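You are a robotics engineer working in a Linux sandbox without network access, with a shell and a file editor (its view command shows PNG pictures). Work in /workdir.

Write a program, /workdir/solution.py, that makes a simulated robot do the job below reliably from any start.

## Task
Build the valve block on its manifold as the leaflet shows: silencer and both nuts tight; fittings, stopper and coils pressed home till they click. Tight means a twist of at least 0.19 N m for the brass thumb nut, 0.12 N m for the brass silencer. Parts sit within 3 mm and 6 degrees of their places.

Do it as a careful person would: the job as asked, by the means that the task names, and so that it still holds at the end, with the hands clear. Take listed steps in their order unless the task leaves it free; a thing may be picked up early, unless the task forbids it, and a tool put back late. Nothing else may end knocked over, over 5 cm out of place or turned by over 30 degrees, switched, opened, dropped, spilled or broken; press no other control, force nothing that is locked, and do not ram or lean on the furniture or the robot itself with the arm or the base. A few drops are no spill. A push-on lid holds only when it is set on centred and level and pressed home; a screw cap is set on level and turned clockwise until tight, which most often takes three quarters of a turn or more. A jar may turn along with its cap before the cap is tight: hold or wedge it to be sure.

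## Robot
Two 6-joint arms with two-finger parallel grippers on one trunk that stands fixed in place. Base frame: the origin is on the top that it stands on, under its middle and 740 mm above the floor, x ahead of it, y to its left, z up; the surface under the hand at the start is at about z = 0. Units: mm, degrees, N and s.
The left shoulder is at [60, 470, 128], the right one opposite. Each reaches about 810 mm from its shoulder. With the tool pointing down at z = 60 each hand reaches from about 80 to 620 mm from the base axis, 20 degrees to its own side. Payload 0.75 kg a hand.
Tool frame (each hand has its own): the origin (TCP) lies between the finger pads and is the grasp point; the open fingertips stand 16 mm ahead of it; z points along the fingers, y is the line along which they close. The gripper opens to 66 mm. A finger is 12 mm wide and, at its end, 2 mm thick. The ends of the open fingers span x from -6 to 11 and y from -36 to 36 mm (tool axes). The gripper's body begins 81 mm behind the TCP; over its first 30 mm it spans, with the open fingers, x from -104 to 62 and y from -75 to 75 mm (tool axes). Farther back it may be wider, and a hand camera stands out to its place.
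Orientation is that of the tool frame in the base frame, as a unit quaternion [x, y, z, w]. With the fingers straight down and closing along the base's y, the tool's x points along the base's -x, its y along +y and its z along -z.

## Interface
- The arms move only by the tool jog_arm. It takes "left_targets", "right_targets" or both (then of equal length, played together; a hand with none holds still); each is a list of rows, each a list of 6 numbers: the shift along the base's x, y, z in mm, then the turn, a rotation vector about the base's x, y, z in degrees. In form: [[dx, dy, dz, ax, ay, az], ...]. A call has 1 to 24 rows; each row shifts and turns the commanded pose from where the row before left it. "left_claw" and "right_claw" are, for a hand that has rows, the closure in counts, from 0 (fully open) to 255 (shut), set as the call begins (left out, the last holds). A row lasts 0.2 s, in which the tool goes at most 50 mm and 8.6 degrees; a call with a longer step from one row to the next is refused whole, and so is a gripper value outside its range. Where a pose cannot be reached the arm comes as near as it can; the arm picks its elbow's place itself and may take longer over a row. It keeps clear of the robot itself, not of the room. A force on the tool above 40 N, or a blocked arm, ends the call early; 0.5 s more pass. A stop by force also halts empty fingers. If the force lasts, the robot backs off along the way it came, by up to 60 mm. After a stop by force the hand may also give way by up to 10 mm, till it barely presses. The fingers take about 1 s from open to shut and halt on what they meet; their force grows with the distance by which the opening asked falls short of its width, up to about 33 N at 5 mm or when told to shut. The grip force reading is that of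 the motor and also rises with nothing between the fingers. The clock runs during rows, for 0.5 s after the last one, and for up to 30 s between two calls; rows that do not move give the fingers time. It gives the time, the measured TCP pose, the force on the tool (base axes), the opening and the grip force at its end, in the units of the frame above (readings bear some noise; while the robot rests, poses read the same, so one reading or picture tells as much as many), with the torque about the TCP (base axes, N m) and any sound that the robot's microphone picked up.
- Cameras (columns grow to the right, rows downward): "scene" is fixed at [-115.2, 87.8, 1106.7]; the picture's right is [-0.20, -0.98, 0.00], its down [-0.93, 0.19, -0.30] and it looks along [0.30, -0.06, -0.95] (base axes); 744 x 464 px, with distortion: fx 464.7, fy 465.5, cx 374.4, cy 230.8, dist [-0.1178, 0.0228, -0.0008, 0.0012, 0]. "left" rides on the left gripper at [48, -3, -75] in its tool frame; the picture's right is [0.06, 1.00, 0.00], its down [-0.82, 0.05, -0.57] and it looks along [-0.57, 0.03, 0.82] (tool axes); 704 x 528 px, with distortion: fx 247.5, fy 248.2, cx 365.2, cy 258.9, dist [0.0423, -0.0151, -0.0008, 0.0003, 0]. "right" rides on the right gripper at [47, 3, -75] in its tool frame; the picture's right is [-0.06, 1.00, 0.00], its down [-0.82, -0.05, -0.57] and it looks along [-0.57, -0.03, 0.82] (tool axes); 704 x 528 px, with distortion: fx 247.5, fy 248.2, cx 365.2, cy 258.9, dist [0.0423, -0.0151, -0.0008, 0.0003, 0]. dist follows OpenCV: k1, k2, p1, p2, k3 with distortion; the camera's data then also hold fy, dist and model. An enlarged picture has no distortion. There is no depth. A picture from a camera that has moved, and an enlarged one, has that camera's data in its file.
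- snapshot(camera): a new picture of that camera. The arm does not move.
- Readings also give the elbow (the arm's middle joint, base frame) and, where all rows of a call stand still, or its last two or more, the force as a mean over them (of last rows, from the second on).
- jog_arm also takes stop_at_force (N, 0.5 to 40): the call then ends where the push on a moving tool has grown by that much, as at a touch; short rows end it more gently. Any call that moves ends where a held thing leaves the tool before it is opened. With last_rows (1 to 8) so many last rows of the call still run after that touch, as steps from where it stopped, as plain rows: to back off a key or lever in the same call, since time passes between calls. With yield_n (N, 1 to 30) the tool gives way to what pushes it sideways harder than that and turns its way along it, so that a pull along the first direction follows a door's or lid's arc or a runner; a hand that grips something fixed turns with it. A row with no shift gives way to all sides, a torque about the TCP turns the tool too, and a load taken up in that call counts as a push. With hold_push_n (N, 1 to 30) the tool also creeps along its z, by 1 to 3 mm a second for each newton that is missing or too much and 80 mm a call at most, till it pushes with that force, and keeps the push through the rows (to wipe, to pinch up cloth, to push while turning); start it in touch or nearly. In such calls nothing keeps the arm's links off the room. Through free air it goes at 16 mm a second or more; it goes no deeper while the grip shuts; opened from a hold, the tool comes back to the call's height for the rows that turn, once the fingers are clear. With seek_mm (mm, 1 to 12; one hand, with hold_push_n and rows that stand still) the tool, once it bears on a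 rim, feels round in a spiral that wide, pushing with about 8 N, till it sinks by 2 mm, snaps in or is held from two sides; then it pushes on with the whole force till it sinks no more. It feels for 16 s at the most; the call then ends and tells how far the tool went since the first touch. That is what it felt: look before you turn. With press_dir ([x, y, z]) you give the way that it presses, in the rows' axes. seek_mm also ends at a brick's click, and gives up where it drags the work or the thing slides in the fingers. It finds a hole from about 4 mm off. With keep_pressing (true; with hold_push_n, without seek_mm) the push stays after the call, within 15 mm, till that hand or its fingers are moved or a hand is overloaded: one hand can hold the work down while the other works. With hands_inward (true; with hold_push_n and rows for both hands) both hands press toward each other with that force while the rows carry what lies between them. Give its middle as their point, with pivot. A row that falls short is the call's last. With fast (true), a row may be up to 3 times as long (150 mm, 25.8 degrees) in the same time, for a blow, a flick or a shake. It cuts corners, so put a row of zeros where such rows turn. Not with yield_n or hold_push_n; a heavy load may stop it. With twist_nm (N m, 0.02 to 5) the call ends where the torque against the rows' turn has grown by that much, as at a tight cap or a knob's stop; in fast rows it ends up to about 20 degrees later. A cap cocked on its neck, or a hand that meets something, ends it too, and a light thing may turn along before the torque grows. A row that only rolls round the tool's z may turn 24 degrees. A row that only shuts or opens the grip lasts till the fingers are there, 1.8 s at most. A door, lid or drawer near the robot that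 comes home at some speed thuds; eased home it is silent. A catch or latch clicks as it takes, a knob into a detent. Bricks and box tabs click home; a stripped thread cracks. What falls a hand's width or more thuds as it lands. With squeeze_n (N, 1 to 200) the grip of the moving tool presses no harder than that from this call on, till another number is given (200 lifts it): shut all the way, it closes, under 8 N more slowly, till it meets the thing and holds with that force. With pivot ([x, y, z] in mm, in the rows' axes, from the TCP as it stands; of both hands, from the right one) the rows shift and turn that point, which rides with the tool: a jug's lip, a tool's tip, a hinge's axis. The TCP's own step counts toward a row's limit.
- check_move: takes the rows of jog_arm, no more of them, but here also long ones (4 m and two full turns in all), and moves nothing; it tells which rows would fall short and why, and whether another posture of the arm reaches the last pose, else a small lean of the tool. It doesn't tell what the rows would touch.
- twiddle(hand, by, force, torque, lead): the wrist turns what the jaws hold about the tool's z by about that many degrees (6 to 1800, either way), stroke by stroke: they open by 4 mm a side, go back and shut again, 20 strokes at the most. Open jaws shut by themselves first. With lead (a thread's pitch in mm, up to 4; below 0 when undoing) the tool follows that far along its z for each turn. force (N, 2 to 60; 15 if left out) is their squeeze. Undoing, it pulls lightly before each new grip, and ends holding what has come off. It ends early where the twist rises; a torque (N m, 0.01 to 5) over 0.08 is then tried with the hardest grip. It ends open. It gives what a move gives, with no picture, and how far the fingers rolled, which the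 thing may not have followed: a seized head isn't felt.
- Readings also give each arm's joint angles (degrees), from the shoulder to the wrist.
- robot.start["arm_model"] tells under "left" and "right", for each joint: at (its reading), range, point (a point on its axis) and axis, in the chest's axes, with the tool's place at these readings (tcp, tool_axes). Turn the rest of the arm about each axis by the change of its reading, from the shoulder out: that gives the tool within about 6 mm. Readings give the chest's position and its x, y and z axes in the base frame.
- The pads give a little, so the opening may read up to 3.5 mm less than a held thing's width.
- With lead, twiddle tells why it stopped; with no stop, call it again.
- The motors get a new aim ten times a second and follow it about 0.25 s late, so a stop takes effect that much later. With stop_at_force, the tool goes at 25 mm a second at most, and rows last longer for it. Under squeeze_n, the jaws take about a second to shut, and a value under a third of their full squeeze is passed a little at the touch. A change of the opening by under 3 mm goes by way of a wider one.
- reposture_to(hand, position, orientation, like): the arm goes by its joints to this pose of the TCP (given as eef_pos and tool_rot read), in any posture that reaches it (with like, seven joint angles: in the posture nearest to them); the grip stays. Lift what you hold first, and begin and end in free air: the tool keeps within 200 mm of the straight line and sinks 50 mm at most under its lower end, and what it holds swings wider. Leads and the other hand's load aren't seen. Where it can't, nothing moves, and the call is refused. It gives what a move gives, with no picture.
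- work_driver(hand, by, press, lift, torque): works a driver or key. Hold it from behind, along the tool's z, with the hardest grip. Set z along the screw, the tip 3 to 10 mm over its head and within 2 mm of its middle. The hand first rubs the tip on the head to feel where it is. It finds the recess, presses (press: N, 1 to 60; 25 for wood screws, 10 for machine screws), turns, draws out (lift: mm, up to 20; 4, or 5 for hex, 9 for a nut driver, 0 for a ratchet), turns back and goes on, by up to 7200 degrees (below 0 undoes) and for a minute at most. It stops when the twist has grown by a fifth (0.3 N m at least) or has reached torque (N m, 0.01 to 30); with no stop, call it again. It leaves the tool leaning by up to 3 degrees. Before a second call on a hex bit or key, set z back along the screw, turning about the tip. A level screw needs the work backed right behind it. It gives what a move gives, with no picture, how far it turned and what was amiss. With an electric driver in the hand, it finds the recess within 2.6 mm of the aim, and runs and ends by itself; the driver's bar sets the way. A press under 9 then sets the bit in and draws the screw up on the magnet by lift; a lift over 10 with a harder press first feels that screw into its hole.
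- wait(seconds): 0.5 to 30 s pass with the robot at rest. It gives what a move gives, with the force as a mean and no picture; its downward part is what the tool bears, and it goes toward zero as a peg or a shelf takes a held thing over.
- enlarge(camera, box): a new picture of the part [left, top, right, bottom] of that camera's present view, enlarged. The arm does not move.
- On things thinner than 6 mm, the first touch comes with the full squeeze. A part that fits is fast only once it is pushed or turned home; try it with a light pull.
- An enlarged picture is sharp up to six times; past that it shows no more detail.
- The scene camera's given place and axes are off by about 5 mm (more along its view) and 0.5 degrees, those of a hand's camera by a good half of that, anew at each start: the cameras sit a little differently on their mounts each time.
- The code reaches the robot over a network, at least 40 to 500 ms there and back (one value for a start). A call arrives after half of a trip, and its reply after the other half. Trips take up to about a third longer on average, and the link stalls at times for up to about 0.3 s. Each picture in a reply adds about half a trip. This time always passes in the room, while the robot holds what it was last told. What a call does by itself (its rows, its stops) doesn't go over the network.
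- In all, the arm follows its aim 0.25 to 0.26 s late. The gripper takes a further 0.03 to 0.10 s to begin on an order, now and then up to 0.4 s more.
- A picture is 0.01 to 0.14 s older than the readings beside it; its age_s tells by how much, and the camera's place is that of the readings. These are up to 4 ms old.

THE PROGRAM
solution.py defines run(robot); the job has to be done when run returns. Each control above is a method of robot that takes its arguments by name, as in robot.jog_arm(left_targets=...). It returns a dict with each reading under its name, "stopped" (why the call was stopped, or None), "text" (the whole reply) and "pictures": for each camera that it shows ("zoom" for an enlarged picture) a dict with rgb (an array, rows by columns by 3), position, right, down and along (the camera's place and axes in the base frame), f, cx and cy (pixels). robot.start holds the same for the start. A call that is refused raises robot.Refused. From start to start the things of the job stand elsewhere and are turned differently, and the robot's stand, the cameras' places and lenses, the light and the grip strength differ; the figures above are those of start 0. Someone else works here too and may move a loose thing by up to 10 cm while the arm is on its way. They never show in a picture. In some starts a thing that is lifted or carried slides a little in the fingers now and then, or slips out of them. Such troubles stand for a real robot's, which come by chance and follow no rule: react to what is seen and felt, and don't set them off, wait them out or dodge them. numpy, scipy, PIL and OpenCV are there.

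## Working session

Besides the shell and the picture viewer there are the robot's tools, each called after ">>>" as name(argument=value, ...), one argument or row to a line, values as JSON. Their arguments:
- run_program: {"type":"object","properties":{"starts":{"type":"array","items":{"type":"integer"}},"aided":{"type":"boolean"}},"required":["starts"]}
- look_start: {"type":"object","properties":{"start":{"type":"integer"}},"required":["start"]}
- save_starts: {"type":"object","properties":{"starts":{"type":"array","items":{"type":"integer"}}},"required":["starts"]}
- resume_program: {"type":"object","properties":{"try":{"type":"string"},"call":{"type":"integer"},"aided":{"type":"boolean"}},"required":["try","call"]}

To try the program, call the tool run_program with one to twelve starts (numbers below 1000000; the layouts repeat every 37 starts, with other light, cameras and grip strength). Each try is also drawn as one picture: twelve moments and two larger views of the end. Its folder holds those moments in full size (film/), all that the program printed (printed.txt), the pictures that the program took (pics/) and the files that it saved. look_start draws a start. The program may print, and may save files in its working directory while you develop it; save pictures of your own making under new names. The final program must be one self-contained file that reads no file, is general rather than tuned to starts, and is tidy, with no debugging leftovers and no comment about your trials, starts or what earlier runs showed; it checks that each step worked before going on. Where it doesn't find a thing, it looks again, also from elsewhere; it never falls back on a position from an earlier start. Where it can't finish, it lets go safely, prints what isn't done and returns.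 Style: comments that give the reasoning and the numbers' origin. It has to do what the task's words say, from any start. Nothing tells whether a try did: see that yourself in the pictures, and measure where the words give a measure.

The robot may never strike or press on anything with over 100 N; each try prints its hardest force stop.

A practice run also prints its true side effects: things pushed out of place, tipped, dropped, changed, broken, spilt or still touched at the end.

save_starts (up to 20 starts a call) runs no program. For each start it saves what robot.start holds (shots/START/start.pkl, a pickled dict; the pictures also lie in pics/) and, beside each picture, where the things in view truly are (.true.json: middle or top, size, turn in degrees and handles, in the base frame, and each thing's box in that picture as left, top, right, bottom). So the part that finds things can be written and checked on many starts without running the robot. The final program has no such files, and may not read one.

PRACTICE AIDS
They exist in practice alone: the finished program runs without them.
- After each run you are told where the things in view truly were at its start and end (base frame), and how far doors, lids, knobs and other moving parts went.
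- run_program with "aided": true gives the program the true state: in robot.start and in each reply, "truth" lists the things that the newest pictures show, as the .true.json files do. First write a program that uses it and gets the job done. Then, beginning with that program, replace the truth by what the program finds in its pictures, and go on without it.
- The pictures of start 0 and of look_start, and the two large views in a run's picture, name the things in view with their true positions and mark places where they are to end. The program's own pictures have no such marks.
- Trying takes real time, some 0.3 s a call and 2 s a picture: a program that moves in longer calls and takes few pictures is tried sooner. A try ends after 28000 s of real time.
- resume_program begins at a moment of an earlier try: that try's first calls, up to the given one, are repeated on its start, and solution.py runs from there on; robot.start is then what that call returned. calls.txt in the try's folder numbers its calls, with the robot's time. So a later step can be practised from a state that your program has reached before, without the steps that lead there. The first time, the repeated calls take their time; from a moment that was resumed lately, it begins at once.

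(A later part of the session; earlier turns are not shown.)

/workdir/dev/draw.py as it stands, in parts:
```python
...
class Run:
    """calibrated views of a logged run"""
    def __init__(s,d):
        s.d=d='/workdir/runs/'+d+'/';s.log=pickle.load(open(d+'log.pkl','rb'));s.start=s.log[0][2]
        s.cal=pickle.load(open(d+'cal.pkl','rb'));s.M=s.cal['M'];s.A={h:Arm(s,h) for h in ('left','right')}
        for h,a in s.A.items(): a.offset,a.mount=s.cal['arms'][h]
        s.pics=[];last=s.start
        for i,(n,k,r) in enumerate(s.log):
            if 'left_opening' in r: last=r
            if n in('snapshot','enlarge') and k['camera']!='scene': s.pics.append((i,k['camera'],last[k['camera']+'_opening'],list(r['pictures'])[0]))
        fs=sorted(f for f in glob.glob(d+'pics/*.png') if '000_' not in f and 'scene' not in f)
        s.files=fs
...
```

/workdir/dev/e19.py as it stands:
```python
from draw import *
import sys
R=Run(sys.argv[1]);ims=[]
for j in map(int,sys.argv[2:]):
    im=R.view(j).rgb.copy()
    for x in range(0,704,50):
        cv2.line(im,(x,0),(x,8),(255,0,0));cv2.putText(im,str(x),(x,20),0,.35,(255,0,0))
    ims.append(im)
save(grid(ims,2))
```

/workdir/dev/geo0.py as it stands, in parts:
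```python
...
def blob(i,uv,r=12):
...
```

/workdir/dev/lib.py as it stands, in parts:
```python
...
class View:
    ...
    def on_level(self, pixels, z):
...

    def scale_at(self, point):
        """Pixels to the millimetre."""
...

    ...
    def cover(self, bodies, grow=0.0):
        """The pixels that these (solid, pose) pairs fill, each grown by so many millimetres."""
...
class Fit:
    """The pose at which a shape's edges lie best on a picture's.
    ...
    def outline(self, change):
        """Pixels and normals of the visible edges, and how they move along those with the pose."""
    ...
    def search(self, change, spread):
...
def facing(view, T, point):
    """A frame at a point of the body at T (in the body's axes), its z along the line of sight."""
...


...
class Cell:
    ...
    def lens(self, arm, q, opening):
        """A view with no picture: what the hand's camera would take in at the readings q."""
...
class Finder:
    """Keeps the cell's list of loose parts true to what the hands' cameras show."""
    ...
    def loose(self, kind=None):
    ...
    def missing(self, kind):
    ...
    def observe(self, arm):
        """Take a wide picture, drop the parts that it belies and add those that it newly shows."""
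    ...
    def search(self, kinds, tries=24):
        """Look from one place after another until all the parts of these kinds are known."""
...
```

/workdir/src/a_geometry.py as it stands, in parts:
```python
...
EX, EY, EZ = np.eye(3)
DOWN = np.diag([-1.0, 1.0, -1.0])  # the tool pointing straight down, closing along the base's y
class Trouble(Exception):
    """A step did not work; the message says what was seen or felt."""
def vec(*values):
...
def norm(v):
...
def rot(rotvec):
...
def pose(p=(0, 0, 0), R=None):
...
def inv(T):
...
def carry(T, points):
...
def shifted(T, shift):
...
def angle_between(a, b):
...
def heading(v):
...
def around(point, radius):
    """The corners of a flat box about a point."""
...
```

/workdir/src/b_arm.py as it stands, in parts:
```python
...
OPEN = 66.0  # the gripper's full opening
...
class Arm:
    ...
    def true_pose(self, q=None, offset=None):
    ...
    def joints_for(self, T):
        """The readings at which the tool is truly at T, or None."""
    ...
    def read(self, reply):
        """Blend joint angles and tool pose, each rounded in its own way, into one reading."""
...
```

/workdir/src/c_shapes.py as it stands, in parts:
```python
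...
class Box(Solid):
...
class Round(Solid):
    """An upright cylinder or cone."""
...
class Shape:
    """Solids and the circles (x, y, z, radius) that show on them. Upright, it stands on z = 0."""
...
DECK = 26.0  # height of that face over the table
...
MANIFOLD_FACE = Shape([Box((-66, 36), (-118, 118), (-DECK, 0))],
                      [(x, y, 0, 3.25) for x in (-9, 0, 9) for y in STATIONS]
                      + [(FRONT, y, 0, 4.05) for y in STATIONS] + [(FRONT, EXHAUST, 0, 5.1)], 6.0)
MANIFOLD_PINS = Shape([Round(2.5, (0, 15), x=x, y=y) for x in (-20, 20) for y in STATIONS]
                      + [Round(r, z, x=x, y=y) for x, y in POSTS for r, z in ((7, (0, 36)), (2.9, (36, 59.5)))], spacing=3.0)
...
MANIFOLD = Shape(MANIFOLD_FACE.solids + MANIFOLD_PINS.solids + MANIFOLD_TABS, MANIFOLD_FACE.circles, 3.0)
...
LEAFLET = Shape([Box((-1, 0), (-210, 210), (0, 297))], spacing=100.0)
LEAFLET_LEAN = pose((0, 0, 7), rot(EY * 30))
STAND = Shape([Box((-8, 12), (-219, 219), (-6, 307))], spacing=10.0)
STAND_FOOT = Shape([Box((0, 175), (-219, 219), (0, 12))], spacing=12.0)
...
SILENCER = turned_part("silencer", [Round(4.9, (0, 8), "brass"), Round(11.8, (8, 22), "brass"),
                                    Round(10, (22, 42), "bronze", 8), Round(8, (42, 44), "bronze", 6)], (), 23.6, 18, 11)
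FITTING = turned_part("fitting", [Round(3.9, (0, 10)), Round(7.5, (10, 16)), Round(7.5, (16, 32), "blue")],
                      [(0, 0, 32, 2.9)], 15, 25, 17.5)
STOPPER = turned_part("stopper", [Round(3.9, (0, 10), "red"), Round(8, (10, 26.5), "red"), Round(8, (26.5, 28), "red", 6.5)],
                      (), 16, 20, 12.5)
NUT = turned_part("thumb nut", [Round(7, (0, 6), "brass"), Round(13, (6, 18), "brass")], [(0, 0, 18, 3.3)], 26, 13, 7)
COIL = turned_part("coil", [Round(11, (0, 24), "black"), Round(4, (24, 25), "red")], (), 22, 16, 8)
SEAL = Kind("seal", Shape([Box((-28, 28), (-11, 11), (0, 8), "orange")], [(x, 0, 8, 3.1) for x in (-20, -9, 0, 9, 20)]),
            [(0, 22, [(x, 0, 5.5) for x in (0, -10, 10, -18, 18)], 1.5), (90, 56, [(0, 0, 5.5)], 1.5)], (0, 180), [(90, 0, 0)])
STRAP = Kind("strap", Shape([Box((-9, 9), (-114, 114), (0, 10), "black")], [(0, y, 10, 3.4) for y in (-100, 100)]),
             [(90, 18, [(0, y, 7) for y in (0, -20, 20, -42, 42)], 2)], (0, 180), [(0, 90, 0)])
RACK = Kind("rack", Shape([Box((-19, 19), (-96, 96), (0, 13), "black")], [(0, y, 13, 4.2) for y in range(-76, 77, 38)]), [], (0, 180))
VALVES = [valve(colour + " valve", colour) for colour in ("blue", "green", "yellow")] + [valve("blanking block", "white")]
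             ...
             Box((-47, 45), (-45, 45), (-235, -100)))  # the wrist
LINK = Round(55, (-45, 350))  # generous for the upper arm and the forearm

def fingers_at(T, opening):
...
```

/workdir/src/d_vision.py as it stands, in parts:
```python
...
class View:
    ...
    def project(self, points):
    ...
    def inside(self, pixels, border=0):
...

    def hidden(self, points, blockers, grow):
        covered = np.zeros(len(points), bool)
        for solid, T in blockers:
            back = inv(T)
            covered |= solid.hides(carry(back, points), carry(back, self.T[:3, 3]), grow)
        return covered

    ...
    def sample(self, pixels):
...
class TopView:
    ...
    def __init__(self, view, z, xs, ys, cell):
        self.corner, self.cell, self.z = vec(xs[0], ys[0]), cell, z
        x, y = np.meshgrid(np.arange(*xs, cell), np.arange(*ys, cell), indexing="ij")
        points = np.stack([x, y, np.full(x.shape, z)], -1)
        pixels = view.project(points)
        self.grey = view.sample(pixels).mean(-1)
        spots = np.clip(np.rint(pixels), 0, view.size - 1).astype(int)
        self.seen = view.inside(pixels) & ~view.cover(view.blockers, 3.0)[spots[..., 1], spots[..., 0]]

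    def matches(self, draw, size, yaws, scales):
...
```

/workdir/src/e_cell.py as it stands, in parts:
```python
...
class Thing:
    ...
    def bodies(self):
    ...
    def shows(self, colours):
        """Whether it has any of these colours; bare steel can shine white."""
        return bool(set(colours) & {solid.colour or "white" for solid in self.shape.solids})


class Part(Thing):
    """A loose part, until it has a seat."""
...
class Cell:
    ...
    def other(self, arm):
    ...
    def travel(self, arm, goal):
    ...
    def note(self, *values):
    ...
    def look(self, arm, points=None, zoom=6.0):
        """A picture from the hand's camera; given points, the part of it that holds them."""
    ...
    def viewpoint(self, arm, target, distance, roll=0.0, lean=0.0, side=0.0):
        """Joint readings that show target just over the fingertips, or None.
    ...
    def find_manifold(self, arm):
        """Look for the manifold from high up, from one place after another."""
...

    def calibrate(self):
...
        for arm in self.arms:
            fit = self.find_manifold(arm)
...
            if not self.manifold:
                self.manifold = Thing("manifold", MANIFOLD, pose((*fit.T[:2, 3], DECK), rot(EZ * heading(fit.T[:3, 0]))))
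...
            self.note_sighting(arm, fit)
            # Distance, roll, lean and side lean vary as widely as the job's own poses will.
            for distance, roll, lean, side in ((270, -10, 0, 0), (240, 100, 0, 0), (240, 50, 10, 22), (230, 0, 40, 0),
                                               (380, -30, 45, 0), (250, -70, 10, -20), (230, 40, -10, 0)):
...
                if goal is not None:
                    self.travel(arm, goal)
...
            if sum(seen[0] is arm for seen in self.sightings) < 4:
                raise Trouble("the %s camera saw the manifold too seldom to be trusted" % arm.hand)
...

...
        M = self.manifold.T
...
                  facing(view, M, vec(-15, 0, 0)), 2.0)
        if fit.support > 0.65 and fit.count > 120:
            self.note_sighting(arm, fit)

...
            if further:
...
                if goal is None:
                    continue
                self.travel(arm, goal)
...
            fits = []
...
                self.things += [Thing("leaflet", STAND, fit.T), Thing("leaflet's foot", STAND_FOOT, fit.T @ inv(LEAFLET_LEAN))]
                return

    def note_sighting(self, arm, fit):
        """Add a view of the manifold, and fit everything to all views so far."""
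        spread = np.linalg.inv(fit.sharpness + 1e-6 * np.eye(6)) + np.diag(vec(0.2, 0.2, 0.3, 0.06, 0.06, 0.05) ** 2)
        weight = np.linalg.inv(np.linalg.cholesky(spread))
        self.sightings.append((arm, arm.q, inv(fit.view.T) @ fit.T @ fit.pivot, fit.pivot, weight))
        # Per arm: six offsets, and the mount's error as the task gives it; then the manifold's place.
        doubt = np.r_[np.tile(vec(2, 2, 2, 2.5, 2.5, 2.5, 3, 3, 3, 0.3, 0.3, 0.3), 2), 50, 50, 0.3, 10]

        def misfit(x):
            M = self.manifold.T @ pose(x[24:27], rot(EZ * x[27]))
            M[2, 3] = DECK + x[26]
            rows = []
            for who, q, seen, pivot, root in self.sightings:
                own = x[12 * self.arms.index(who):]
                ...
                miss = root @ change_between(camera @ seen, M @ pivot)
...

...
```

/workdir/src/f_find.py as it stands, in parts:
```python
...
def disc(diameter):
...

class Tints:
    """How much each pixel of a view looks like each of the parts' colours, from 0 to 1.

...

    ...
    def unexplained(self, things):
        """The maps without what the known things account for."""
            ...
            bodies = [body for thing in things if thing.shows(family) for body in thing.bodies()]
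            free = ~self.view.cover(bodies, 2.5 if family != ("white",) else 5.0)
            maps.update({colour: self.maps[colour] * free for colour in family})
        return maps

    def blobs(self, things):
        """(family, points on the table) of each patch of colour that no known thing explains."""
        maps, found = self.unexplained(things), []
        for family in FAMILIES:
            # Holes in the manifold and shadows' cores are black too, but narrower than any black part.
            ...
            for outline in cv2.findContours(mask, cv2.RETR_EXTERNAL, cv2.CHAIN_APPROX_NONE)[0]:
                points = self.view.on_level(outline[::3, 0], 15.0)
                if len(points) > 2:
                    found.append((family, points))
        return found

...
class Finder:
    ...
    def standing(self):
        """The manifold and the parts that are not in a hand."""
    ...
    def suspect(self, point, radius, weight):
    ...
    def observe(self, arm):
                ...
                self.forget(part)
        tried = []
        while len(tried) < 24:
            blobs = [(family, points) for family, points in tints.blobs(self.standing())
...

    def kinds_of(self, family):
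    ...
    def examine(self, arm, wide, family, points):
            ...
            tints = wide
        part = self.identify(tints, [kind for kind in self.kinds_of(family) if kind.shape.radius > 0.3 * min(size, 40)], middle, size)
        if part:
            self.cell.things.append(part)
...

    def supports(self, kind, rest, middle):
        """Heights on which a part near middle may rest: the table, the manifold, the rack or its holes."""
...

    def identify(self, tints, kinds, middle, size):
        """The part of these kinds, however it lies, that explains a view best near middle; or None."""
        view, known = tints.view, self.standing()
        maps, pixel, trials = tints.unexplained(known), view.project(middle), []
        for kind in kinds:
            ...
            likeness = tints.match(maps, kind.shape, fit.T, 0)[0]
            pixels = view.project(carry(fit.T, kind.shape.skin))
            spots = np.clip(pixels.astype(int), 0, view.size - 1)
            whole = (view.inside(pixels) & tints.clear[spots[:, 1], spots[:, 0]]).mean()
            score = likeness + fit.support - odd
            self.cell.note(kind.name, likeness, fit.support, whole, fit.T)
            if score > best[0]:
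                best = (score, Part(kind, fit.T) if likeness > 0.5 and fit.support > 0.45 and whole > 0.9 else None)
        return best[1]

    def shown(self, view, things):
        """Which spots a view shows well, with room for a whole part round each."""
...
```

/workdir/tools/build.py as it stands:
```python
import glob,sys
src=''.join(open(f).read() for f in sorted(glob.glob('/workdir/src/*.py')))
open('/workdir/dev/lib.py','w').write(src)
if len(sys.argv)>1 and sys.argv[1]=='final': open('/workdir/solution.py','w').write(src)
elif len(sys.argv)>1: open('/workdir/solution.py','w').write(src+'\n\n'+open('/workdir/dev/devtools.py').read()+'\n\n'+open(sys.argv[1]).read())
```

```bash
cd /workdir && ls src && python3 - <<'EOF'
p='/workdir/src/c_shapes.py';s=open(p).read()
s=s.replace('LINK = Round(60, (-50, 360))','LINK = Round(55, (-45, 350))')
open(p,'w').write(s)
p='/workdir/src/e_cell.py';s=open(p).read()
a=s.index('    def calibrate(self):');b=s.index('    def note_sighting')
s=s[:a]+'''    def calibrate(self):
        """Find the joints' offsets, the cameras' mounts, the manifold and the leaflet."""
        wall = Thing("the room behind the manifold", Shape([Box((140, 300), (-300, 300), (-DECK, 300))], spacing=15.0), None)
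        overviews = []
        for arm in self.arms:
            fit = self.find_manifold(arm)
            overviews.append((arm, arm.q, fit.view))
            if not self.manifold:
                self.manifold = Thing("manifold", MANIFOLD, pose((*fit.T[:2, 3], DECK), rot(EZ * heading(fit.T[:3, 0]))))
                self.things += [self.manifold, wall]
            self.note_sighting(arm, fit)
            # Distance, roll, lean and side lean vary as widely as the job's own poses will.
            for distance, roll, lean, side in ((270, -10, 0, 0), (240, 100, 0, 0), (240, 50, 10, 22), (230, 0, 40, 0),
                                               (380, -30, 45, 0), (250, -70, 10, -20), (230, 40, -10, 0)):
                wall.T = self.manifold.T
                goal = self.viewpoint(arm, carry(wall.T, (-15, 35 * arm.side, 0)), distance, roll * arm.side, lean, side * arm.side)
                if goal is not None:
                    self.travel(arm, goal)
                    self.sight_manifold(arm, self.look(arm, carry(wall.T, MANIFOLD_FACE.corners * 1.25)), 7.0)
            if sum(seen[0] is arm for seen in self.sightings) < 4:
                raise Trouble("the %s camera saw the manifold too seldom to be trusted" % arm.hand)
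        self.find_leaflet(overviews, wall)

    def sight_manifold(self, arm, view, play):
        M = self.manifold.T
        fit = Fit(view, MANIFOLD_FACE, M, (play, play, play, 2, 2, 2), [(s, M) for s in MANIFOLD_PINS.solids],
                  facing(view, M, vec(-15, 0, 0)), 2.0)
        if fit.support > 0.65 and fit.count > 120:
            self.note_sighting(arm, fit)

    def find_leaflet(self, overviews, wall):
        """Put the leaflet's stand in the place of the wall that stood in for it, if it is found."""
        M = shifted(self.manifold.T, -EZ * DECK)
        for further in [None] + [(arm, y) for y in (0, 150, -150) for arm in self.arms]:
            if further:
                arm, y = further
                goal = self.viewpoint(arm, carry(M, (100, y, 0)), 400, 40 * arm.side, 20)
                if goal is None:
                    continue
                self.travel(arm, goal)
                view = self.look(arm)
                overviews = [(arm, arm.q, view)]
            fits = []
            for arm, q, view in overviews:
                view.T, view.blockers = arm.true_pose(q) @ arm.mount, fingers_at(arm.true_pose(q), OPEN)
                fits += [Fit(view, LEAFLET, M @ pose((x, y, 0)) @ LEAFLET_LEAN, (14, 16, 1, 0.2, 0.4, 3.5), pivot=inv(LEAFLET_LEAN))
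                         for x in (170, 205, 240) for y in range(-90, 91, 45)]
            fit = max(fits, key=lambda fit: fit.support * min(fit.count, 120))
            self.note("leaflet", fit.support, fit.count, 0, fit.T)
            if fit.support > 0.65 and fit.count > 70:
                self.things.remove(wall)
                self.things += [Thing("leaflet", STAND, fit.T), Thing("leaflet's foot", STAND_FOOT, shifted(fit.T @ inv(LEAFLET_LEAN), 0))]
                return

'''+s[b:]
s=s.replace('shifted(fit.T @ inv(LEAFLET_LEAN), 0)','fit.T @ inv(LEAFLET_LEAN)')
open(p,'w').write(s)
EOF
cat >> src/c_shapes.py <<'EOF'
EOF
cat > dev/devtools.py <<'EOF'
import pickle, time, os
np.set_printoptions(suppress=True,linewidth=200,precision=2)
class Log:
    def __init__(s,robot): s.r=robot; s.log=[('start',{},s.slim(robot.start))]; s.start=robot.start; s.Refused=robot.Refused
    def slim(s,r):
        r=dict(r); r['pictures']={c:{k:v for k,v in p.items() if k!='rgb'} for c,p in r.get('pictures',{}).items()}; return r
    def __getattr__(s,n):
        def f(**k):
            r=getattr(s.r,n)(**k); s.log.append((n,k,s.slim(r))); return r
        return f
    def save(s): pickle.dump(s.log,open('log.pkl','wb'))
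NOTES=open('notes.txt','w') if 'runs' in os.getcwd() else None
def _short(v):
    if isinstance(v,np.ndarray) and v.shape==(4,4): return '@(%.1f %.1f %.1f h%.0f t%.0f)'%(*v[:3,3],heading(v[:3,0] if abs(v[2,2])>.7 else v[:3,2]),angle_between(v[:3,2],EZ))
    if isinstance(v,(float,np.floating)): return '%.2f'%v
    return str(v)
def _note(self,*values):
    log=self.robot.log;t=next((r['time'] for _,_,r in log[::-1] if 'time' in r),0)
    print('c%d t%.0f cpu%.0f'%(len(log)-1,t,time.process_time()),*map(_short,values),file=NOTES,flush=True)
Cell.note=_note
def dump_cal(c): pickle.dump(dict(s=[(a.hand,)+tuple(r) for a,*r in c.sightings],M=c.manifold.T,arms={a.hand:(a.offset,a.mount) for a in c.arms},things=[(t.name,t.T) for t in c.things]),open('cal.pkl','wb'))
EOF
cat > dev/x9.py <<'EOF'
STOCK={SILENCER:1,FITTING:3,STOPPER:1,SEAL:4,STRAP:1,NUT:2,COIL:3,RACK:1,**{v:1 for v in VALVES}}
def run(robot):
    robot=Log(robot)
    try:
        c=Cell(robot);c.calibrate();dump_cal(c);f=Finder(c,STOCK);t=c.arms[0].reply['time']
        ok=f.search(list(STOCK),14);dump_cal(c)
        print(ok,'t %.0f %.0f cpu %.0f'%(t,max(a.reply['time'] for a in c.arms),time.process_time()),{k.name:f.missing(k) for k in STOCK if f.missing(k)})
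        for p in f.loose(): c.note('FOUND',p.name,p.T)
    finally: robot.save()
EOF
python3 tools/build.py dev/x9.py; cd dev; cat > e24.py <<'EOF'
from draw import *
import sys,time
STOCK={SILENCER:1,FITTING:3,STOPPER:1,SEAL:4,STRAP:1,NUT:2,COIL:3,RACK:1,**{v:1 for v in VALVES}}
R=Run(sys.argv[1]);c=Cell(R);c.arms=[R.A['left'],R.A['right']];c.manifold=Thing('manifold',MANIFOLD,R.M);c.things.append(c.manifold)
def short(v):
    if isinstance(v,np.ndarray) and v.shape==(4,4): return '@(%.1f %.1f %.1f h%.0f t%.0f)'%(*v[:3,3],heading(v[:3,0] if abs(v[2,2])>.7 else v[:3,2]),angle_between(v[:3,2],EZ))
    return '%.2f'%v if isinstance(v,(float,np.floating)) else str(v)
c.note=lambda *a:print('   ',*map(short,a)) if len(sys.argv)>2 else None
ov=[]
for j in (0,8):
    v=R.view(j);ov.append((R.A[v.hand],R.A[v.hand].q,v))
w=Thing('w',STAND,np.eye(4));c.things.append(w);t=time.time();c.find_leaflet(ov,w);print(short(c.things[-1].T),time.time()-t)
f=Finder(c,STOCK)
for j in range(16,40):
    v=R.view(j);a=R.A[v.hand];o=c.other(a);o.q=o.joints_for(pose(o.chain.shoulder*(1,1,0)+(260,0,230),DOWN));c.look=lambda *a,**k:v;t=time.time();n=set(f.loose())
    f.observe(a);print(j,'%.1fs'%(time.time()-t),'+',[(p.name,short(p.T)) for p in set(f.loose())-n],'-',[(p.name,short(p.T)) for p in n-set(f.loose())])
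print({k.name:f.missing(k) for k in STOCK if f.missing(k)})
for t in R.start.get('truth',[]): print(t['name'],t['centre'],t['yaw'])
EOF
python3 e24.py 008_start0
```

```text
a_geometry.py
b_arm.py
c_shapes.py
d_vision.py
e_cell.py
f_find.py
g_plan.py
@(555.2 97.0 1.6 h-1 t1) 0.4399726390838623
16 0.6s + [('thumb nut', '@(234.8 91.2 -0.1 h-0 t0)')] - []
17 5.6s + [('coil', '@(367.2 -123.6 24.9 h180 t180)'), ('seal', '@(527.4 397.5 -0.2 h57 t0)'), ('seal', '@(246.4 300.8 -0.1 h55 t0)'), ('fitting', '@(450.6 -159.3 -0.1 h0 t0)'), ('seal', '@(343.1 321.2 -0.1 h63 t0)'), ('stopper', '@(342.4 -127.3 7.8 h76 t90)'), ('yellow valve', '@(424.2 357.4 -0.2 h-136 t0)')] - []
18 5.6s + [('coil', '@(474.4 -221.4 24.9 h-180 t180)'), ('seal', '@(170.5 173.9 -0.3 h166 t0)'), ('fitting', '@(429.5 -205.8 -0.1 h-0 t0)')] - []
19 2.9s + [] - []
20 0.5s + [] - []
21 2.3s + [('thumb nut', '@(381.8 -316.5 0.0 h0 t0)'), ('silencer', '@(404.8 -262.4 0.0 h-0 t0)')] - []
22 4.6s + [('fitting', '@(360.5 -220.2 -0.1 h-0 t0)')] - []
23 1.3s + [] - []
24 2.6s + [] - []
25 1.9s + [] - []
26 2.4s + [('coil', '@(186.3 -340.0 -0.0 h0 t0)'), ('coil', '@(489.5 158.4 11.1 h61 t90)'), ('coil', '@(284.9 -290.2 10.2 h91 t87)'), ('coil', '@(463.1 99.7 11.0 h61 t90)'), ('coil', '@(438.8 45.7 11.0 h61 t91)'), ('coil', '@(419.9 2.0 25.1 h-180 t180)')] - []
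27 2.3s + [] - []
28 0.1s + [] - []
29 2.1s + [('coil', '@(259.6 -107.8 10.4 h0 t87)')] - []
30 2.8s + [] - []
31 2.4s + [] - []
32 0.1s + [] - []
33 2.0s + [] - []
34 2.5s + [('blanking block', '@(325.7 362.6 28.0 h47 t90)'), ('coil', '@(508.3 202.9 10.4 h-117 t88)')] - []
35 1.3s + [] - []
36 0.1s + [] - []
37 1.4s + [('blue valve', '@(125.2 231.0 -0.2 h-162 t0)')] - []
38 2.6s + [('blanking block', '@(329.0 396.1 -0.0 h130 t0)'), ('green valve', '@(265.3 404.5 -0.4 h-65 t0)')] - [('blanking block', '@(325.7 362.6 28.0 h47 t90)')]
39 2.6s + [] - []
{'strap': 1, 'coil': -7, 'rack': 1}
orange seal plate [342.0, 321.0, 4.0] -27.0
orange seal plate [527.0, 399.0, 4.0] -33.0
orange seal plate [172.0, 171.0, 4.0] 77.0
orange seal plate [246.0, 300.0, 4.0] -36.0
blue valve [124.0, 231.0, 23.0] 111.0
green valve [265.0, 405.0, 23.0] -155.0
yellow valve [424.0, 358.0, 23.0] 132.0
white blanking block [329.0, 397.0, 14.0] -141.0
clamping strap [466.0, 98.0, 5.0] 66.0
black coil [190.0, -341.0, 13.0] 45.0
black coil [477.0, -221.0, 13.0] -146.0
black coil [369.0, -125.0, 13.0] -56.0
brass thumb nut [386.0, -319.0, 9.0] -30.0
brass thumb nut [236.0, 92.0, 9.0] -50.0
blue air fitting [363.0, -221.0, 16.0] -173.0
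blue air fitting [452.0, -160.0, 16.0] -175.0/workdir/dev/lib.py:1186: RuntimeWarning: invalid value encountered in divide
  pattern = share * (mask / area - spill * band / band.sum())
```

```bash
cd /workdir && python3 - <<'EOF'
p='/workdir/src/f_find.py';s=open(p).read()
s=s.replace('''            pattern = share * (mask / area - spill * band / band.sum())
''','''            pattern = share * (mask / area - spill * band / (band.sum() + 1))
            if area < 1:  # a colour that this pose hides must not be there
                pattern = (canvas > 0) * -cell ** 2 / 100
''')
s=s.replace('''        part = self.identify(tints, [kind for kind in self.kinds_of(family) if kind.shape.radius > 0.3 * min(size, 40)], middle, size)
''','''        # Parts of one colour may touch and make one blob; but any piece of a black bar would pass for a coil.
        least = 0.6 * size if family == ("black",) else 0.3 * min(size, 40)
        part = self.identify(tints, [kind for kind in self.kinds_of(family) if least < kind.shape.radius < 5 * size + 10], middle, size)
''')
open(p,'w').write(s)
EOF
python3 tools/build.py; cd dev; python3 e24.py 008_start0 v | grep -v "^orange\|^bl\|^br" | awk '/rack|strap|^[0-9]/' | cut -c1-200
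```

```text
16 0.6s + [('thumb nut', '@(234.8 91.2 -0.1 h-0 t0)')] - []
    rack 0.32 0.23 0.92 @(339.3 -122.2 0.0 h87 t0)
    strap 0.41 0.20 1.00 @(357.6 -48.5 -0.0 h136 t0)
17 4.2s + [('coil', '@(368.5 -123.9 -0.1 h0 t0)'), ('seal', '@(527.4 397.5 -0.2 h57 t0)'), ('seal', '@(246.4 300.8 -0.1 h55 t0)'), ('fitting', '@(450.6 -159.3 -0.1 h0 t0)'), ('seal', '@(343.1 321.2 -0
    strap 0.87 0.54 0.86 @(466.0 98.7 -0.3 h156 t0)
    strap 0.79 0.37 1.00 @(469.7 76.4 9.0 h155 t90)
    strap 0.79 0.55 1.00 @(461.2 81.6 9.1 h-25 t90)
18 3.1s + [('coil', '@(475.1 -221.5 -0.1 h0 t0)'), ('seal', '@(170.5 173.9 -0.3 h166 t0)'), ('fitting', '@(429.5 -205.8 -0.1 h-0 t0)')] - []
19 1.3s + [] - []
20 0.2s + [] - []
21 1.4s + [('thumb nut', '@(381.8 -316.5 0.0 h0 t0)'), ('silencer', '@(404.8 -262.4 0.0 h-0 t0)')] - []
    strap 0.56 0.28 1.00 @(294.5 -164.4 8.9 h-1 t90)
    strap 0.54 0.33 1.00 @(305.6 -167.9 8.9 h180 t90)
    strap 0.45 0.40 1.00 @(293.0 -178.3 0.0 h-0 t0)
22 1.9s + [('fitting', '@(360.5 -220.2 -0.1 h-0 t0)')] - []
    rack 0.94 0.46 0.99 @(278.3 -185.4 -0.2 h-0 t0)
    strap 0.81 0.15 1.00 @(286.3 -156.3 0.2 h3 t0)
    rack 0.94 0.47 0.99 @(278.3 -185.4 -0.3 h180 t0)
    strap 0.80 0.26 1.00 @(269.0 -150.6 -0.4 h178 t0)
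    strap 0.82 0.32 1.00 @(285.4 -151.3 9.1 h-0 t90)
    strap 0.82 0.27 1.00 @(295.4 -151.7 9.1 h180 t90)
    strap 0.91 0.37 0.99 @(465.8 91.6 9.1 h157 t90)
    strap 0.91 0.38 0.99 @(456.6 95.4 9.1 h-23 t90)
    strap 0.89 0.67 0.99 @(464.8 97.2 -0.1 h156 t0)
23 1.0s + [('strap', '@(464.8 97.2 -0.1 h156 t0)'), ('rack', '@(278.3 -185.4 -0.3 h180 t0)')] - []
24 0.5s + [] - []
25 0.7s + [] - []
26 0.5s + [('coil', '@(186.3 -340.0 -0.0 h0 t0)')] - []
27 0.6s + [] - []
28 0.1s + [] - []
29 0.1s + [] - []
    strap 0.63 0.81 0.97 @(397.2 91.2 9.0 h-0 t90)
    strap 0.63 0.81 0.97 @(407.2 91.1 9.0 h180 t90)
    strap 0.57 0.79 0.85 @(396.1 76.2 33.9 h-0 t90)
    strap 0.57 0.84 0.85 @(406.2 76.0 33.9 h180 t90)
    strap 0.41 0.72 0.94 @(399.2 82.3 -0.1 h0 t0)
30 0.6s + [('strap', '@(397.2 91.2 9.0 h-0 t90)')] - []
31 0.1s + [] - []
32 0.1s + [] - []
33 0.3s + [] - []
34 1.1s + [('blanking block', '@(325.7 362.6 28.0 h47 t90)')] - []
35 0.4s + [] - []
36 0.1s + [] - []
37 0.7s + [('blue valve', '@(125.2 231.0 -0.2 h-162 t0)')] - []
38 1.2s + [('blanking block', '@(329.0 396.1 -0.0 h130 t0)'), ('green valve', '@(265.3 404.5 -0.4 h-65 t0)')] - [('blanking block', '@(325.7 362.6 28.0 h47 t90)')]
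39 1.1s + [] - []
{'strap': -1}
clamping strap [466.0, 98.0, 5.0] 66.0
```

```bash
cd /workdir && python3 - <<'EOF'
p='/workdir/src/e_cell.py';s=open(p).read()
s=s.replace('''        """Whether it has any of these colours; bare steel can shine white."""
        return bool(set(colours) & {solid.colour or "white" for solid in self.shape.solids})
''','''        """Whether it may show any of these colours; bare steel looks white or black as the light falls."""
        bare = any(solid.colour is None for solid in self.shape.solids)
        return bool(set(colours) & set(self.shape.colours + ["white", "black"] * bare))
''')
open(p,'w').write(s)
p='/workdir/src/f_find.py';s=open(p).read()
s=s.replace('''            free = ~self.view.cover(bodies, 2.5 if family != ("white",) else 5.0)
''','''            free = ~self.view.cover(bodies, 4.0 if family[0] in ("black", "white") else 2.5)
            if family == ("black",):  # the manifold's top is lit, so a black part that fell on it shows
                parts = [body for thing in things if isinstance(thing, Part) for body in thing.bodies()]
                top = [(MANIFOLD_TOP, thing.T) for thing in things if thing.shape is MANIFOLD]
                free |= self.view.cover(top) & ~self.view.cover(parts, 4.0)
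''')
s=s.replace('''        """(family, points on the table) of each patch of colour that no known thing explains."""
        maps, found = self.unexplained(things), []
''','''        """The patches of colour that no known thing explains."""
        maps, found = self.unexplained(things), []
        rim = cv2.erode(self.clear.astype(np.uint8), disc(5), borderValue=0) == 0
''')
s=s.replace('''                points = self.view.on_level(outline[::3, 0], 15.0)
                if len(points) > 2:
                    found.append((family, points))
''','''                if len(outline) > 8:
                    found.append(Blob(family, self.view.on_level(outline[::3, 0], 15.0), rim[outline[:, 0, 1], outline[:, 0, 0]].any()))
''')
s=s.replace('''class Tints:''','''class Blob:
    """A patch of one family of colours; cut tells that it may go on behind a finger or the picture's edge."""

    def __init__(self, family, outline, cut):
        self.family, self.cut = family, cut
        self.middle = (outline.min(0) + outline.max(0)) / 2
        self.size = np.linalg.norm(outline - self.middle, axis=1).max()


class Tints:''')
a=s.index('        tried = []\n');b=s.index('    def supports(')
s=s[:a]+'''        tried, blobs = [], tints.blobs(self.standing())
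        while blobs and len(tried) < 24:
            tried.append(min(blobs, key=lambda blob: norm(blob.middle - view.T[:3, 3])))
            if self.examine(arm, tints, tried[-1]):
                blobs = tints.blobs(self.standing())
            blobs = [blob for blob in blobs if not any(blob.family == t.family and norm(blob.middle - t.middle) < 10 for t in tried)]
        return tints

    def examine(self, arm, tints, blob):
        """Enlarge a blob and add the part that it is; if that fails, it is worth another look."""
        # Parts of one colour may touch and make one blob; but any piece of a black bar would pass for a coil.
        least = 0.6 * blob.size if blob.family == ("black",) else 0.3 * min(blob.size, 40)
        most = 1.5 * blob.size if blob.cut else 5 * blob.size + 10
        kinds = [kind for kind in self.stock if set(kind.shape.colours) & set(blob.family)
                 and least < kind.shape.radius < most and (self.missing(kind) > 0 or self.loose(kind))]
        eye, part = tints.view.T[:3, 3], None
        if kinds and norm((eye - blob.middle)[:2]) < 1.4 * eye[2]:
            if tints.view.scale_at(blob.middle) < 1.5:
                tints = self.tints(arm, self.cell.look(arm, around(blob.middle, max(55, 1.3 * blob.size))))
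            part = self.identify(tints, kinds, blob)
        if part:
            self.cell.things.append(part)
        elif blob.size < 150:
            self.suspect(blob.middle, min(blob.size, 40) + 20, 0.5)
        return part

'''+s[b:]
s=s.replace('''    def identify(self, tints, kinds, middle, size):
        """The part of these kinds, however it lies, that explains a view best near middle; or None."""
        view, known = tints.view, self.standing()
''','''    def identify(self, tints, kinds, blob):
        """The part of these kinds, however it lies, that explains a blob best; or None."""
        view, known, middle, size = tints.view, self.standing(), blob.middle, blob.size
''')
s=s.replace('''            self.cell.note(kind.name, likeness, fit.support, whole, fit.T)
            if score > best[0]:
                best = (score, Part(kind, fit.T) if likeness > 0.5 and fit.support > 0.45 and whole > 0.9 else None)
''','''            self.cell.note("  try", kind.name, likeness, fit.support, whole, blob.cut, fit.T)
            if score > best[0]:
                sure = likeness > 0.5 + 2 * odd and fit.support > 0.45 + odd and whole > 0.9 and not (blob.cut and odd and whole < 0.99)
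                best = (score, Part(kind, fit.T) if sure else None)
        self.cell.note("blob", blob.family[0], blob.middle.round(), blob.size, best[1] and best[1].name)
''')
open(p,'w').write(s)
p='/workdir/src/c_shapes.py';s=open(p).read()
s=s.replace('MANIFOLD_PINS =','MANIFOLD_TOP = Box((-62, 32), (-114, 114), (-0.1, 0))\nMANIFOLD_PINS =',1)
open(p,'w').write(s)
EOF
python3 tools/build.py dev/x9.py; cd dev; for s in 0 5 14 31; do python3 e24.py 008_start$s | grep -v "^orange\|^bl\|^br\|^gr\|^ye\|^wh\|^cl" | grep -v '+ \[\] - \[\]' | cut -c1-400; done
```

```text
@(555.2 97.0 1.6 h-1 t1) 0.42113304138183594
17 2.7s + [('thumb nut', '@(235.3 92.0 -0.1 h-0 t0)'), ('coil', '@(368.5 -123.9 -0.1 h0 t0)'), ('fitting', '@(450.7 -159.3 -0.2 h0 t0)'), ('stopper', '@(342.4 -127.3 7.7 h75 t90)'), ('seal', '@(343.1 321.2 -0.1 h63 t0)'), ('seal', '@(246.3 300.7 -0.1 h55 t0)')] - []
18 2.0s + [('seal', '@(170.5 173.8 -0.2 h166 t0)'), ('coil', '@(475.1 -221.5 -0.1 h0 t0)'), ('fitting', '@(429.4 -205.8 -0.1 h-0 t0)')] - []
21 1.3s + [('silencer', '@(404.8 -262.4 0.0 h-0 t0)'), ('thumb nut', '@(381.8 -316.5 -0.0 h0 t0)')] - []
22 1.5s + [('fitting', '@(360.5 -220.3 -0.1 h-0 t0)')] - []
23 0.7s + [('strap', '@(465.2 97.9 -0.3 h156 t0)'), ('rack', '@(278.4 -194.3 -0.3 h-0 t0)')] - []
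26 0.3s + [('coil', '@(186.3 -340.0 -0.0 h0 t0)')] - []
30 0.7s + [('seal', '@(527.7 398.3 -0.2 h57 t0)')] - []
33 0.8s + [('yellow valve', '@(423.5 356.6 -0.3 h-137 t0)')] - []
37 0.5s + [('blue valve', '@(125.2 231.0 -0.2 h-162 t0)')] - []
38 0.9s + [('green valve', '@(265.3 404.5 -0.4 h-65 t0)'), ('blanking block', '@(329.0 396.1 -0.0 h130 t0)')] - []
{}
@(555.4 -159.1 0.2 h5 t0) 0.3827505111694336
16 0.5s + [('seal', '@(223.9 -26.7 -0.2 h92 t0)')] - []
17 2.6s + [('blue valve', '@(293.0 198.8 -0.2 h155 t0)'), ('seal', '@(367.8 329.9 -0.2 h1 t0)'), ('yellow valve', '@(177.4 56.6 -0.2 h87 t0)'), ('blanking block', '@(259.3 279.9 -0.0 h125 t0)'), ('thumb nut', '@(480.3 -176.2 -0.1 h0 t0)')] - []
18 1.2s + [('thumb nut', '@(500.9 -279.7 -0.1 h0 t0)')] - []
21 1.4s + [('coil', '@(402.3 -303.1 -0.1 h-0 t0)'), ('fitting', '@(370.6 -406.9 -0.1 h0 t0)')] - []
22 1.5s + [('fitting', '@(266.4 -152.3 -0.1 h0 t0)'), ('coil', '@(248.8 -226.5 -0.1 h-0 t0)'), ('fitting', '@(224.8 -160.9 -0.1 h0 t0)')] - []
23 1.3s + [('strap', '@(492.1 161.0 -0.0 h1 t0)'), ('seal', '@(373.7 117.9 -0.1 h84 t0)'), ('silencer', '@(145.1 -144.1 -0.2 h0 t0)')] - []
25 0.4s + [('coil', '@(128.5 -245.0 -0.0 h-0 t0)')] - []
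26 0.5s + [('rack', '@(290.4 -394.9 -0.8 h1 t0)')] - []
27 0.5s + [('stopper', '@(243.7 -528.4 -0.1 h0 t0)')] - []
33 1.4s + [('rack', '@(403.8 559.3 -0.1 h91 t0)')] - []
34 1.5s + [('green valve', '@(641.4 161.5 -0.3 h147 t0)')] - []
37 0.8s + [('seal', '@(134.4 264.3 -0.2 h124 t0)')] - []
{'rack': -1}
@(446.6 29.8 0.6 h-3 t0) 0.4076249599456787
16 0.2s + [('coil', '@(9.1 -92.3 -0.1 h0 t0)')] - []
17 3.7s + [('stopper', '@(318.3 -119.7 -0.1 h0 t0)'), ('green valve', '@(192.5 416.4 -0.4 h57 t0)'), ('coil', '@(360.7 -100.2 -0.1 h-0 t0)'), ('strap', '@(370.3 251.5 -0.0 h11 t0)'), ('seal', '@(183.2 316.0 -0.2 h0 t0)'), ('thumb nut', '@(339.8 11.6 -0.1 h-0 t0)'), ('blanking block', '@(315.0 316.9 10.9 h148 t90)'), ('seal', '@(-29.4 159.4 -0.2 h78 t0)'), ('seal', '@(295.5 246.0 -0.1 h115 t0)')] -
22 1.9s + [('fitting', '@(354.6 -282.4 -0.0 h-0 t0)'), ('fitting', '@(235.8 -148.1 -0.1 h-0 t0)'), ('thumb nut', '@(340.4 -335.4 -0.1 h0 t0)')] - []
23 0.6s + [('silencer', '@(395.7 65.0 -0.0 h-0 t0)')] - []
25 0.8s + [('rack', '@(182.7 -195.3 -0.7 h-1 t0)'), ('blue valve', '@(94.2 142.0 -0.3 h71 t0)')] - []
26 0.6s + [] - [('rack', '@(182.7 -195.3 -0.7 h-1 t0)')]
30 0.6s + [('rack', '@(180.0 -202.2 0.0 h-1 t0)')] - []
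33 0.5s + [('seal', '@(443.2 420.5 -0.1 h98 t0)')] - []
35 0.8s + [('fitting', '@(162.6 198.1 -0.1 h0 t0)'), ('coil', '@(158.8 150.3 -0.0 h0 t0)')] - []
38 1.2s + [('yellow valve', '@(284.5 473.0 -0.3 h-91 t0)')] - []
{}
@(454.6 -217.9 1.2 h-2 t0) 0.3991844654083252
16 1.2s + [('green valve', '@(145.5 8.3 -0.8 h-162 t0)')] - []
17 2.6s + [('strap', '@(427.5 226.3 9.1 h116 t90)'), ('fitting', '@(365.4 -150.2 -0.2 h0 t0)'), ('seal', '@(242.6 265.4 -0.1 h-0 t0)'), ('seal', '@(92.6 96.0 -0.2 h105 t0)'), ('coil', '@(407.5 -171.6 -0.1 h-0 t0)'), ('blanking block', '@(260.4 143.2 -0.1 h147 t0)'), ('seal', '@(379.0 -8.9 -0.2 h116 t0)')] - []
18 1.3s + [('coil', '@(391.6 -230.4 -0.2 h0 t0)')] - []
22 1.0s + [('fitting', '@(360.6 -326.3 -0.1 h0 t0)')] - []
23 1.3s + [('stopper', '@(78.7 -130.2 -0.1 h0 t0)'), ('thumb nut', '@(128.2 -163.1 -0.0 h0 t0)')] - []
25 1.8s + [('seal', '@(176.1 -285.6 -0.3 h95 t0)'), ('silencer', '@(114.9 -246.5 -0.1 h0 t0)'), ('thumb nut', '@(28.6 -263.5 0.0 h-0 t0)')] - []
26 1.0s + [('fitting', '@(287.1 -387.2 7.9 h-3 t92)')] - []
27 1.2s + [('coil', '@(303.6 -580.0 -0.1 h-0 t0)')] - []
29 3.2s + [('rack', '@(249.1 -416.5 0.2 h4 t0)')] - []
33 1.3s + [('strap', '@(456.8 547.9 9.0 h-90 t90)')] - []
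34 1.8s + [('strap', '@(696.1 62.5 0.3 h-0 t0)')] - []
37 1.2s + [('yellow valve', '@(29.5 238.7 -0.2 h102 t0)'), ('blue valve', '@(146.6 275.2 -0.4 h-78 t0)')] - []
39 1.1s + [('strap', '@(399.8 583.1 9.1 h90 t90)')] - []
{'strap': -3}
```

```bash
cd /workdir && python3 - <<'EOF'
p='/workdir/src/f_find.py';s=open(p).read()
s=s.replace('''            pixels = view.project(carry(fit.T, kind.shape.skin))
            spots = np.clip(pixels.astype(int), 0, view.size - 1)
            whole = (view.inside(pixels) & tints.clear[spots[:, 1], spots[:, 0]]).mean()
''','''            whole = view.lookup(tints.clear, carry(fit.T, kind.shape.skin)).mean()
            if kind in (STRAP, RACK):  # a dark edge of the furniture looks like a bar too, but has no ends
                beyond = carry(fit.T, kind.shape.middle + np.outer((-1, 1), EY) * (kind.shape.radius + 9))
                whole *= (view.lookup(tints.clear, beyond) & (view.lookup(maps["black"], beyond) < 0.9)).all()
''')
open(p,'w').write(s)
p='/workdir/src/d_vision.py';s=open(p).read()
s=s.replace('''    def hidden(self''','''    def lookup(self, image, points):
        """An image's values where these points show; zero for those outside it."""
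        pixels = self.project(points)
        spots = np.clip(np.rint(pixels), 0, self.size - 1).astype(int)
        return image[spots[..., 1], spots[..., 0]] * self.inside(pixels)

    def hidden(self''')
s=s.replace('''        pixels = view.project(points)
        self.grey = view.sample(pixels).mean(-1)
        spots = np.clip(np.rint(pixels), 0, view.size - 1).astype(int)
        self.seen = view.inside(pixels) & ~view.cover(view.blockers, 3.0)[spots[..., 1], spots[..., 0]]
''','''        self.grey = view.sample(view.project(points)).mean(-1)
        self.seen = view.lookup(~view.cover(view.blockers, 3.0), points)
''')
open(p,'w').write(s)
EOF
python3 tools/build.py dev/x9.py; cd dev; for s in 31; do python3 e24.py 008_start$s | grep -v "^orange\|^bl\|^br\|^gr\|^ye\|^wh\|^cl" | grep -v '+ \[\] - \[\]' | cut -c1-400|grep "strap\|rack"; done; python3 - <<'EOF'
from draw import *
import time
STOCK={SILENCER:1,RACK:1}
R=Run('008_start0');c=Cell(R);c.arms=[R.A['left'],R.A['right']];c.manifold=Thing('manifold',MANIFOLD,R.M);c.things.append(c.manifold)
c.things+=[Thing('leaflet',STAND,pose((555,97,0))@LEAFLET_LEAN)]
f=Finder(c,STOCK)
def travel(a,q): a.q=q;print(a.hand,a.true_pose()[:3,3].round(),q.round(),end=' ')
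c.travel=travel
def obs(a): f.doubt[f.shown(c.lens(a,a.q,66),c.things)]*=.1;print('left %.2f'%(f.doubt>.5).mean(),'%.1f'%(time.time()-t))
f.observe=obs;t=time.time();f.search([SILENCER],14)
print((f.doubt.reshape(-1,37)>.5).astype(int).T[::-1,::-1].__repr__()[:0]);
for r in (f.doubt.reshape(-1,37)>.5).T[::-1,::-1]: print(''.join('#' if x else '.' for x in r))
EOF
```

```text
17 2.7s + [('fitting', '@(365.4 -150.2 -0.2 h0 t0)'), ('seal', '@(92.6 96.0 -0.2 h105 t0)'), ('strap', '@(427.5 226.3 9.1 h116 t90)'), ('seal', '@(242.6 265.4 -0.1 h-0 t0)'), ('coil', '@(407.5 -171.6 -0.1 h-0 t0)'), ('blanking block', '@(260.4 143.2 -0.1 h147 t0)'), ('seal', '@(379.0 -8.9 -0.2 h116 t0)')] - []
29 3.3s + [('rack', '@(249.1 -416.5 0.2 h4 t0)')] - []
33 1.2s + [('strap', '@(456.8 547.9 9.0 h-90 t90)')] - []
34 1.7s + [('strap', '@(696.1 62.5 0.3 h-0 t0)')] - []
{'strap': -2}Traceback (most recent call last):
  File "<stdin>", line 10, in <module>
  File "/workdir/dev/lib.py", line 1365, in search
    options.append([arm, goal, self.shown(cell.lens(arm, goal, OPEN), cell.things), 1.0])
                                          ~~~~~~~~~^^^^^^^^^^^^^^^^^
  File "/workdir/dev/lib.py", line 918, in lens
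    view = View(self.robot.start["pictures"][arm.hand], arm.true_pose(q) @ arm.mount)
  File "/workdir/dev/lib.py", line 560, in __init__
    self.rgb = picture["rgb"]
               ~~~~~~~^^^^^^^
KeyError: 'rgb'
```

```bash
cd /workdir/dev && python3 - <<'EOF'
p='draw.py';s=open(p).read()
s=s.replace("s.start=s.log[0][2]\n","s.start=s.log[0][2]\n        for h in ('left','right'): s.start['pictures'][h]['rgb']=np.zeros((528,704,3),np.uint8)\n")
open(p,'w').write(s)
EOF
cat > e25.py <<'EOF'
from draw import *
import time
STOCK={SILENCER:1,RACK:1}
R=Run('008_start0');c=Cell(R);c.arms=[R.A['left'],R.A['right']];c.manifold=Thing('manifold',MANIFOLD,R.M);c.things.append(c.manifold)
c.things+=[Thing('leaflet',STAND,pose((555,97,0))@LEAFLET_LEAN)]
f=Finder(c,STOCK)
def travel(a,q): a.q=q;print(a.hand,a.true_pose()[:3,3].round(),q.round(),end=' ')
c.travel=travel
def obs(a): f.doubt[f.shown(c.lens(a,a.q,66),c.things)]*=.1;print('left %.2f'%(f.doubt>.5).mean(),'%.1f'%(time.time()-t))
f.observe=obs;t=time.time();f.search([SILENCER],14)
for r in (f.doubt.reshape(-1,37)>.5).T[::-1,::-1]: print(''.join('#' if x else '.' for x in r))
EOF
python3 e25.py; python3 e19.py 008_start31 33 34 17 39
```

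```text
right [231. -41. 249.] [ 70. -51.  36.  -4. 109.  61.] left 0.83 0.7
left [335. 288. 251.] [-34. -81.  78.   0.  98. -57.] left 0.68 0.7
right [ 441. -294.  249.] [ 27. -62.  54.  -4. 103.  61.] left 0.53 0.7
left [234. 287. 251.] [-47. -96.  93.   0.  98.   4.] left 0.45 0.8
right [ 442. -421.  249.] [  9. -70.  64.  -4. 100.  61.] left 0.38 0.8
left [115. -36. 250.] [-84. -48.  29.   0. 103. -57.] left 0.32 0.8
left [436. 290. 251.] [-26. -63.  54.   0. 104. -57.] left 0.28 0.8
left [ 17. 282. 251.] [-103. -107.  102.    0.  100.    4.] left 0.25 0.9
right [  21. -158.  249.] [ 99. -84.  81.  -4.  96.  61.] left 0.21 0.9
right [ 340. -549.  249.] [-14. -88.  86.  -4.  96.  61.] left 0.19 0.9
left [439. 415. 251.] [ -8. -71.  65.   0. 101. -57.] left 0.18 0.9
right [ 443. -291.  248.] [ 27. -62.  53.  -4. 103.   1.] left 0.17 0.9
right [ 123. -155.  248.] [ 80. -83.  80.  -4.  97. -59.] left 0.16 1.0
right [ 502. -305.  249.] [ 22. -58.  47.  -4.  95. -59.] left 0.16 1.0
...#........####################........................#....
.............###################.............................
..............###################............................
..............####################...........................
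..............#####################..........................
.............######################..........................
..................#.........##...............................
.............................................................
.............................................................
.............................................................
.............................................................
............................................................#
...........................................................##
#............................................................
#............................................................
#............................................................
#............................................................
#............................................................
.............................................................
.............................................................
.............................................................
.............................................................
.............................................................
.............................................................
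.............................................................
..........#..................................................
.....##.###........................................###.......
...########.......................................######.....
#.#########......................................########....
###########.....................................#########....
###########.....................................#########....
##########..................###.................##########...
##########.................#####................##########...
##########................######.................#########...
##########................######..................########.##
##########.................#####...................##########
##########..................###.....................#########
```

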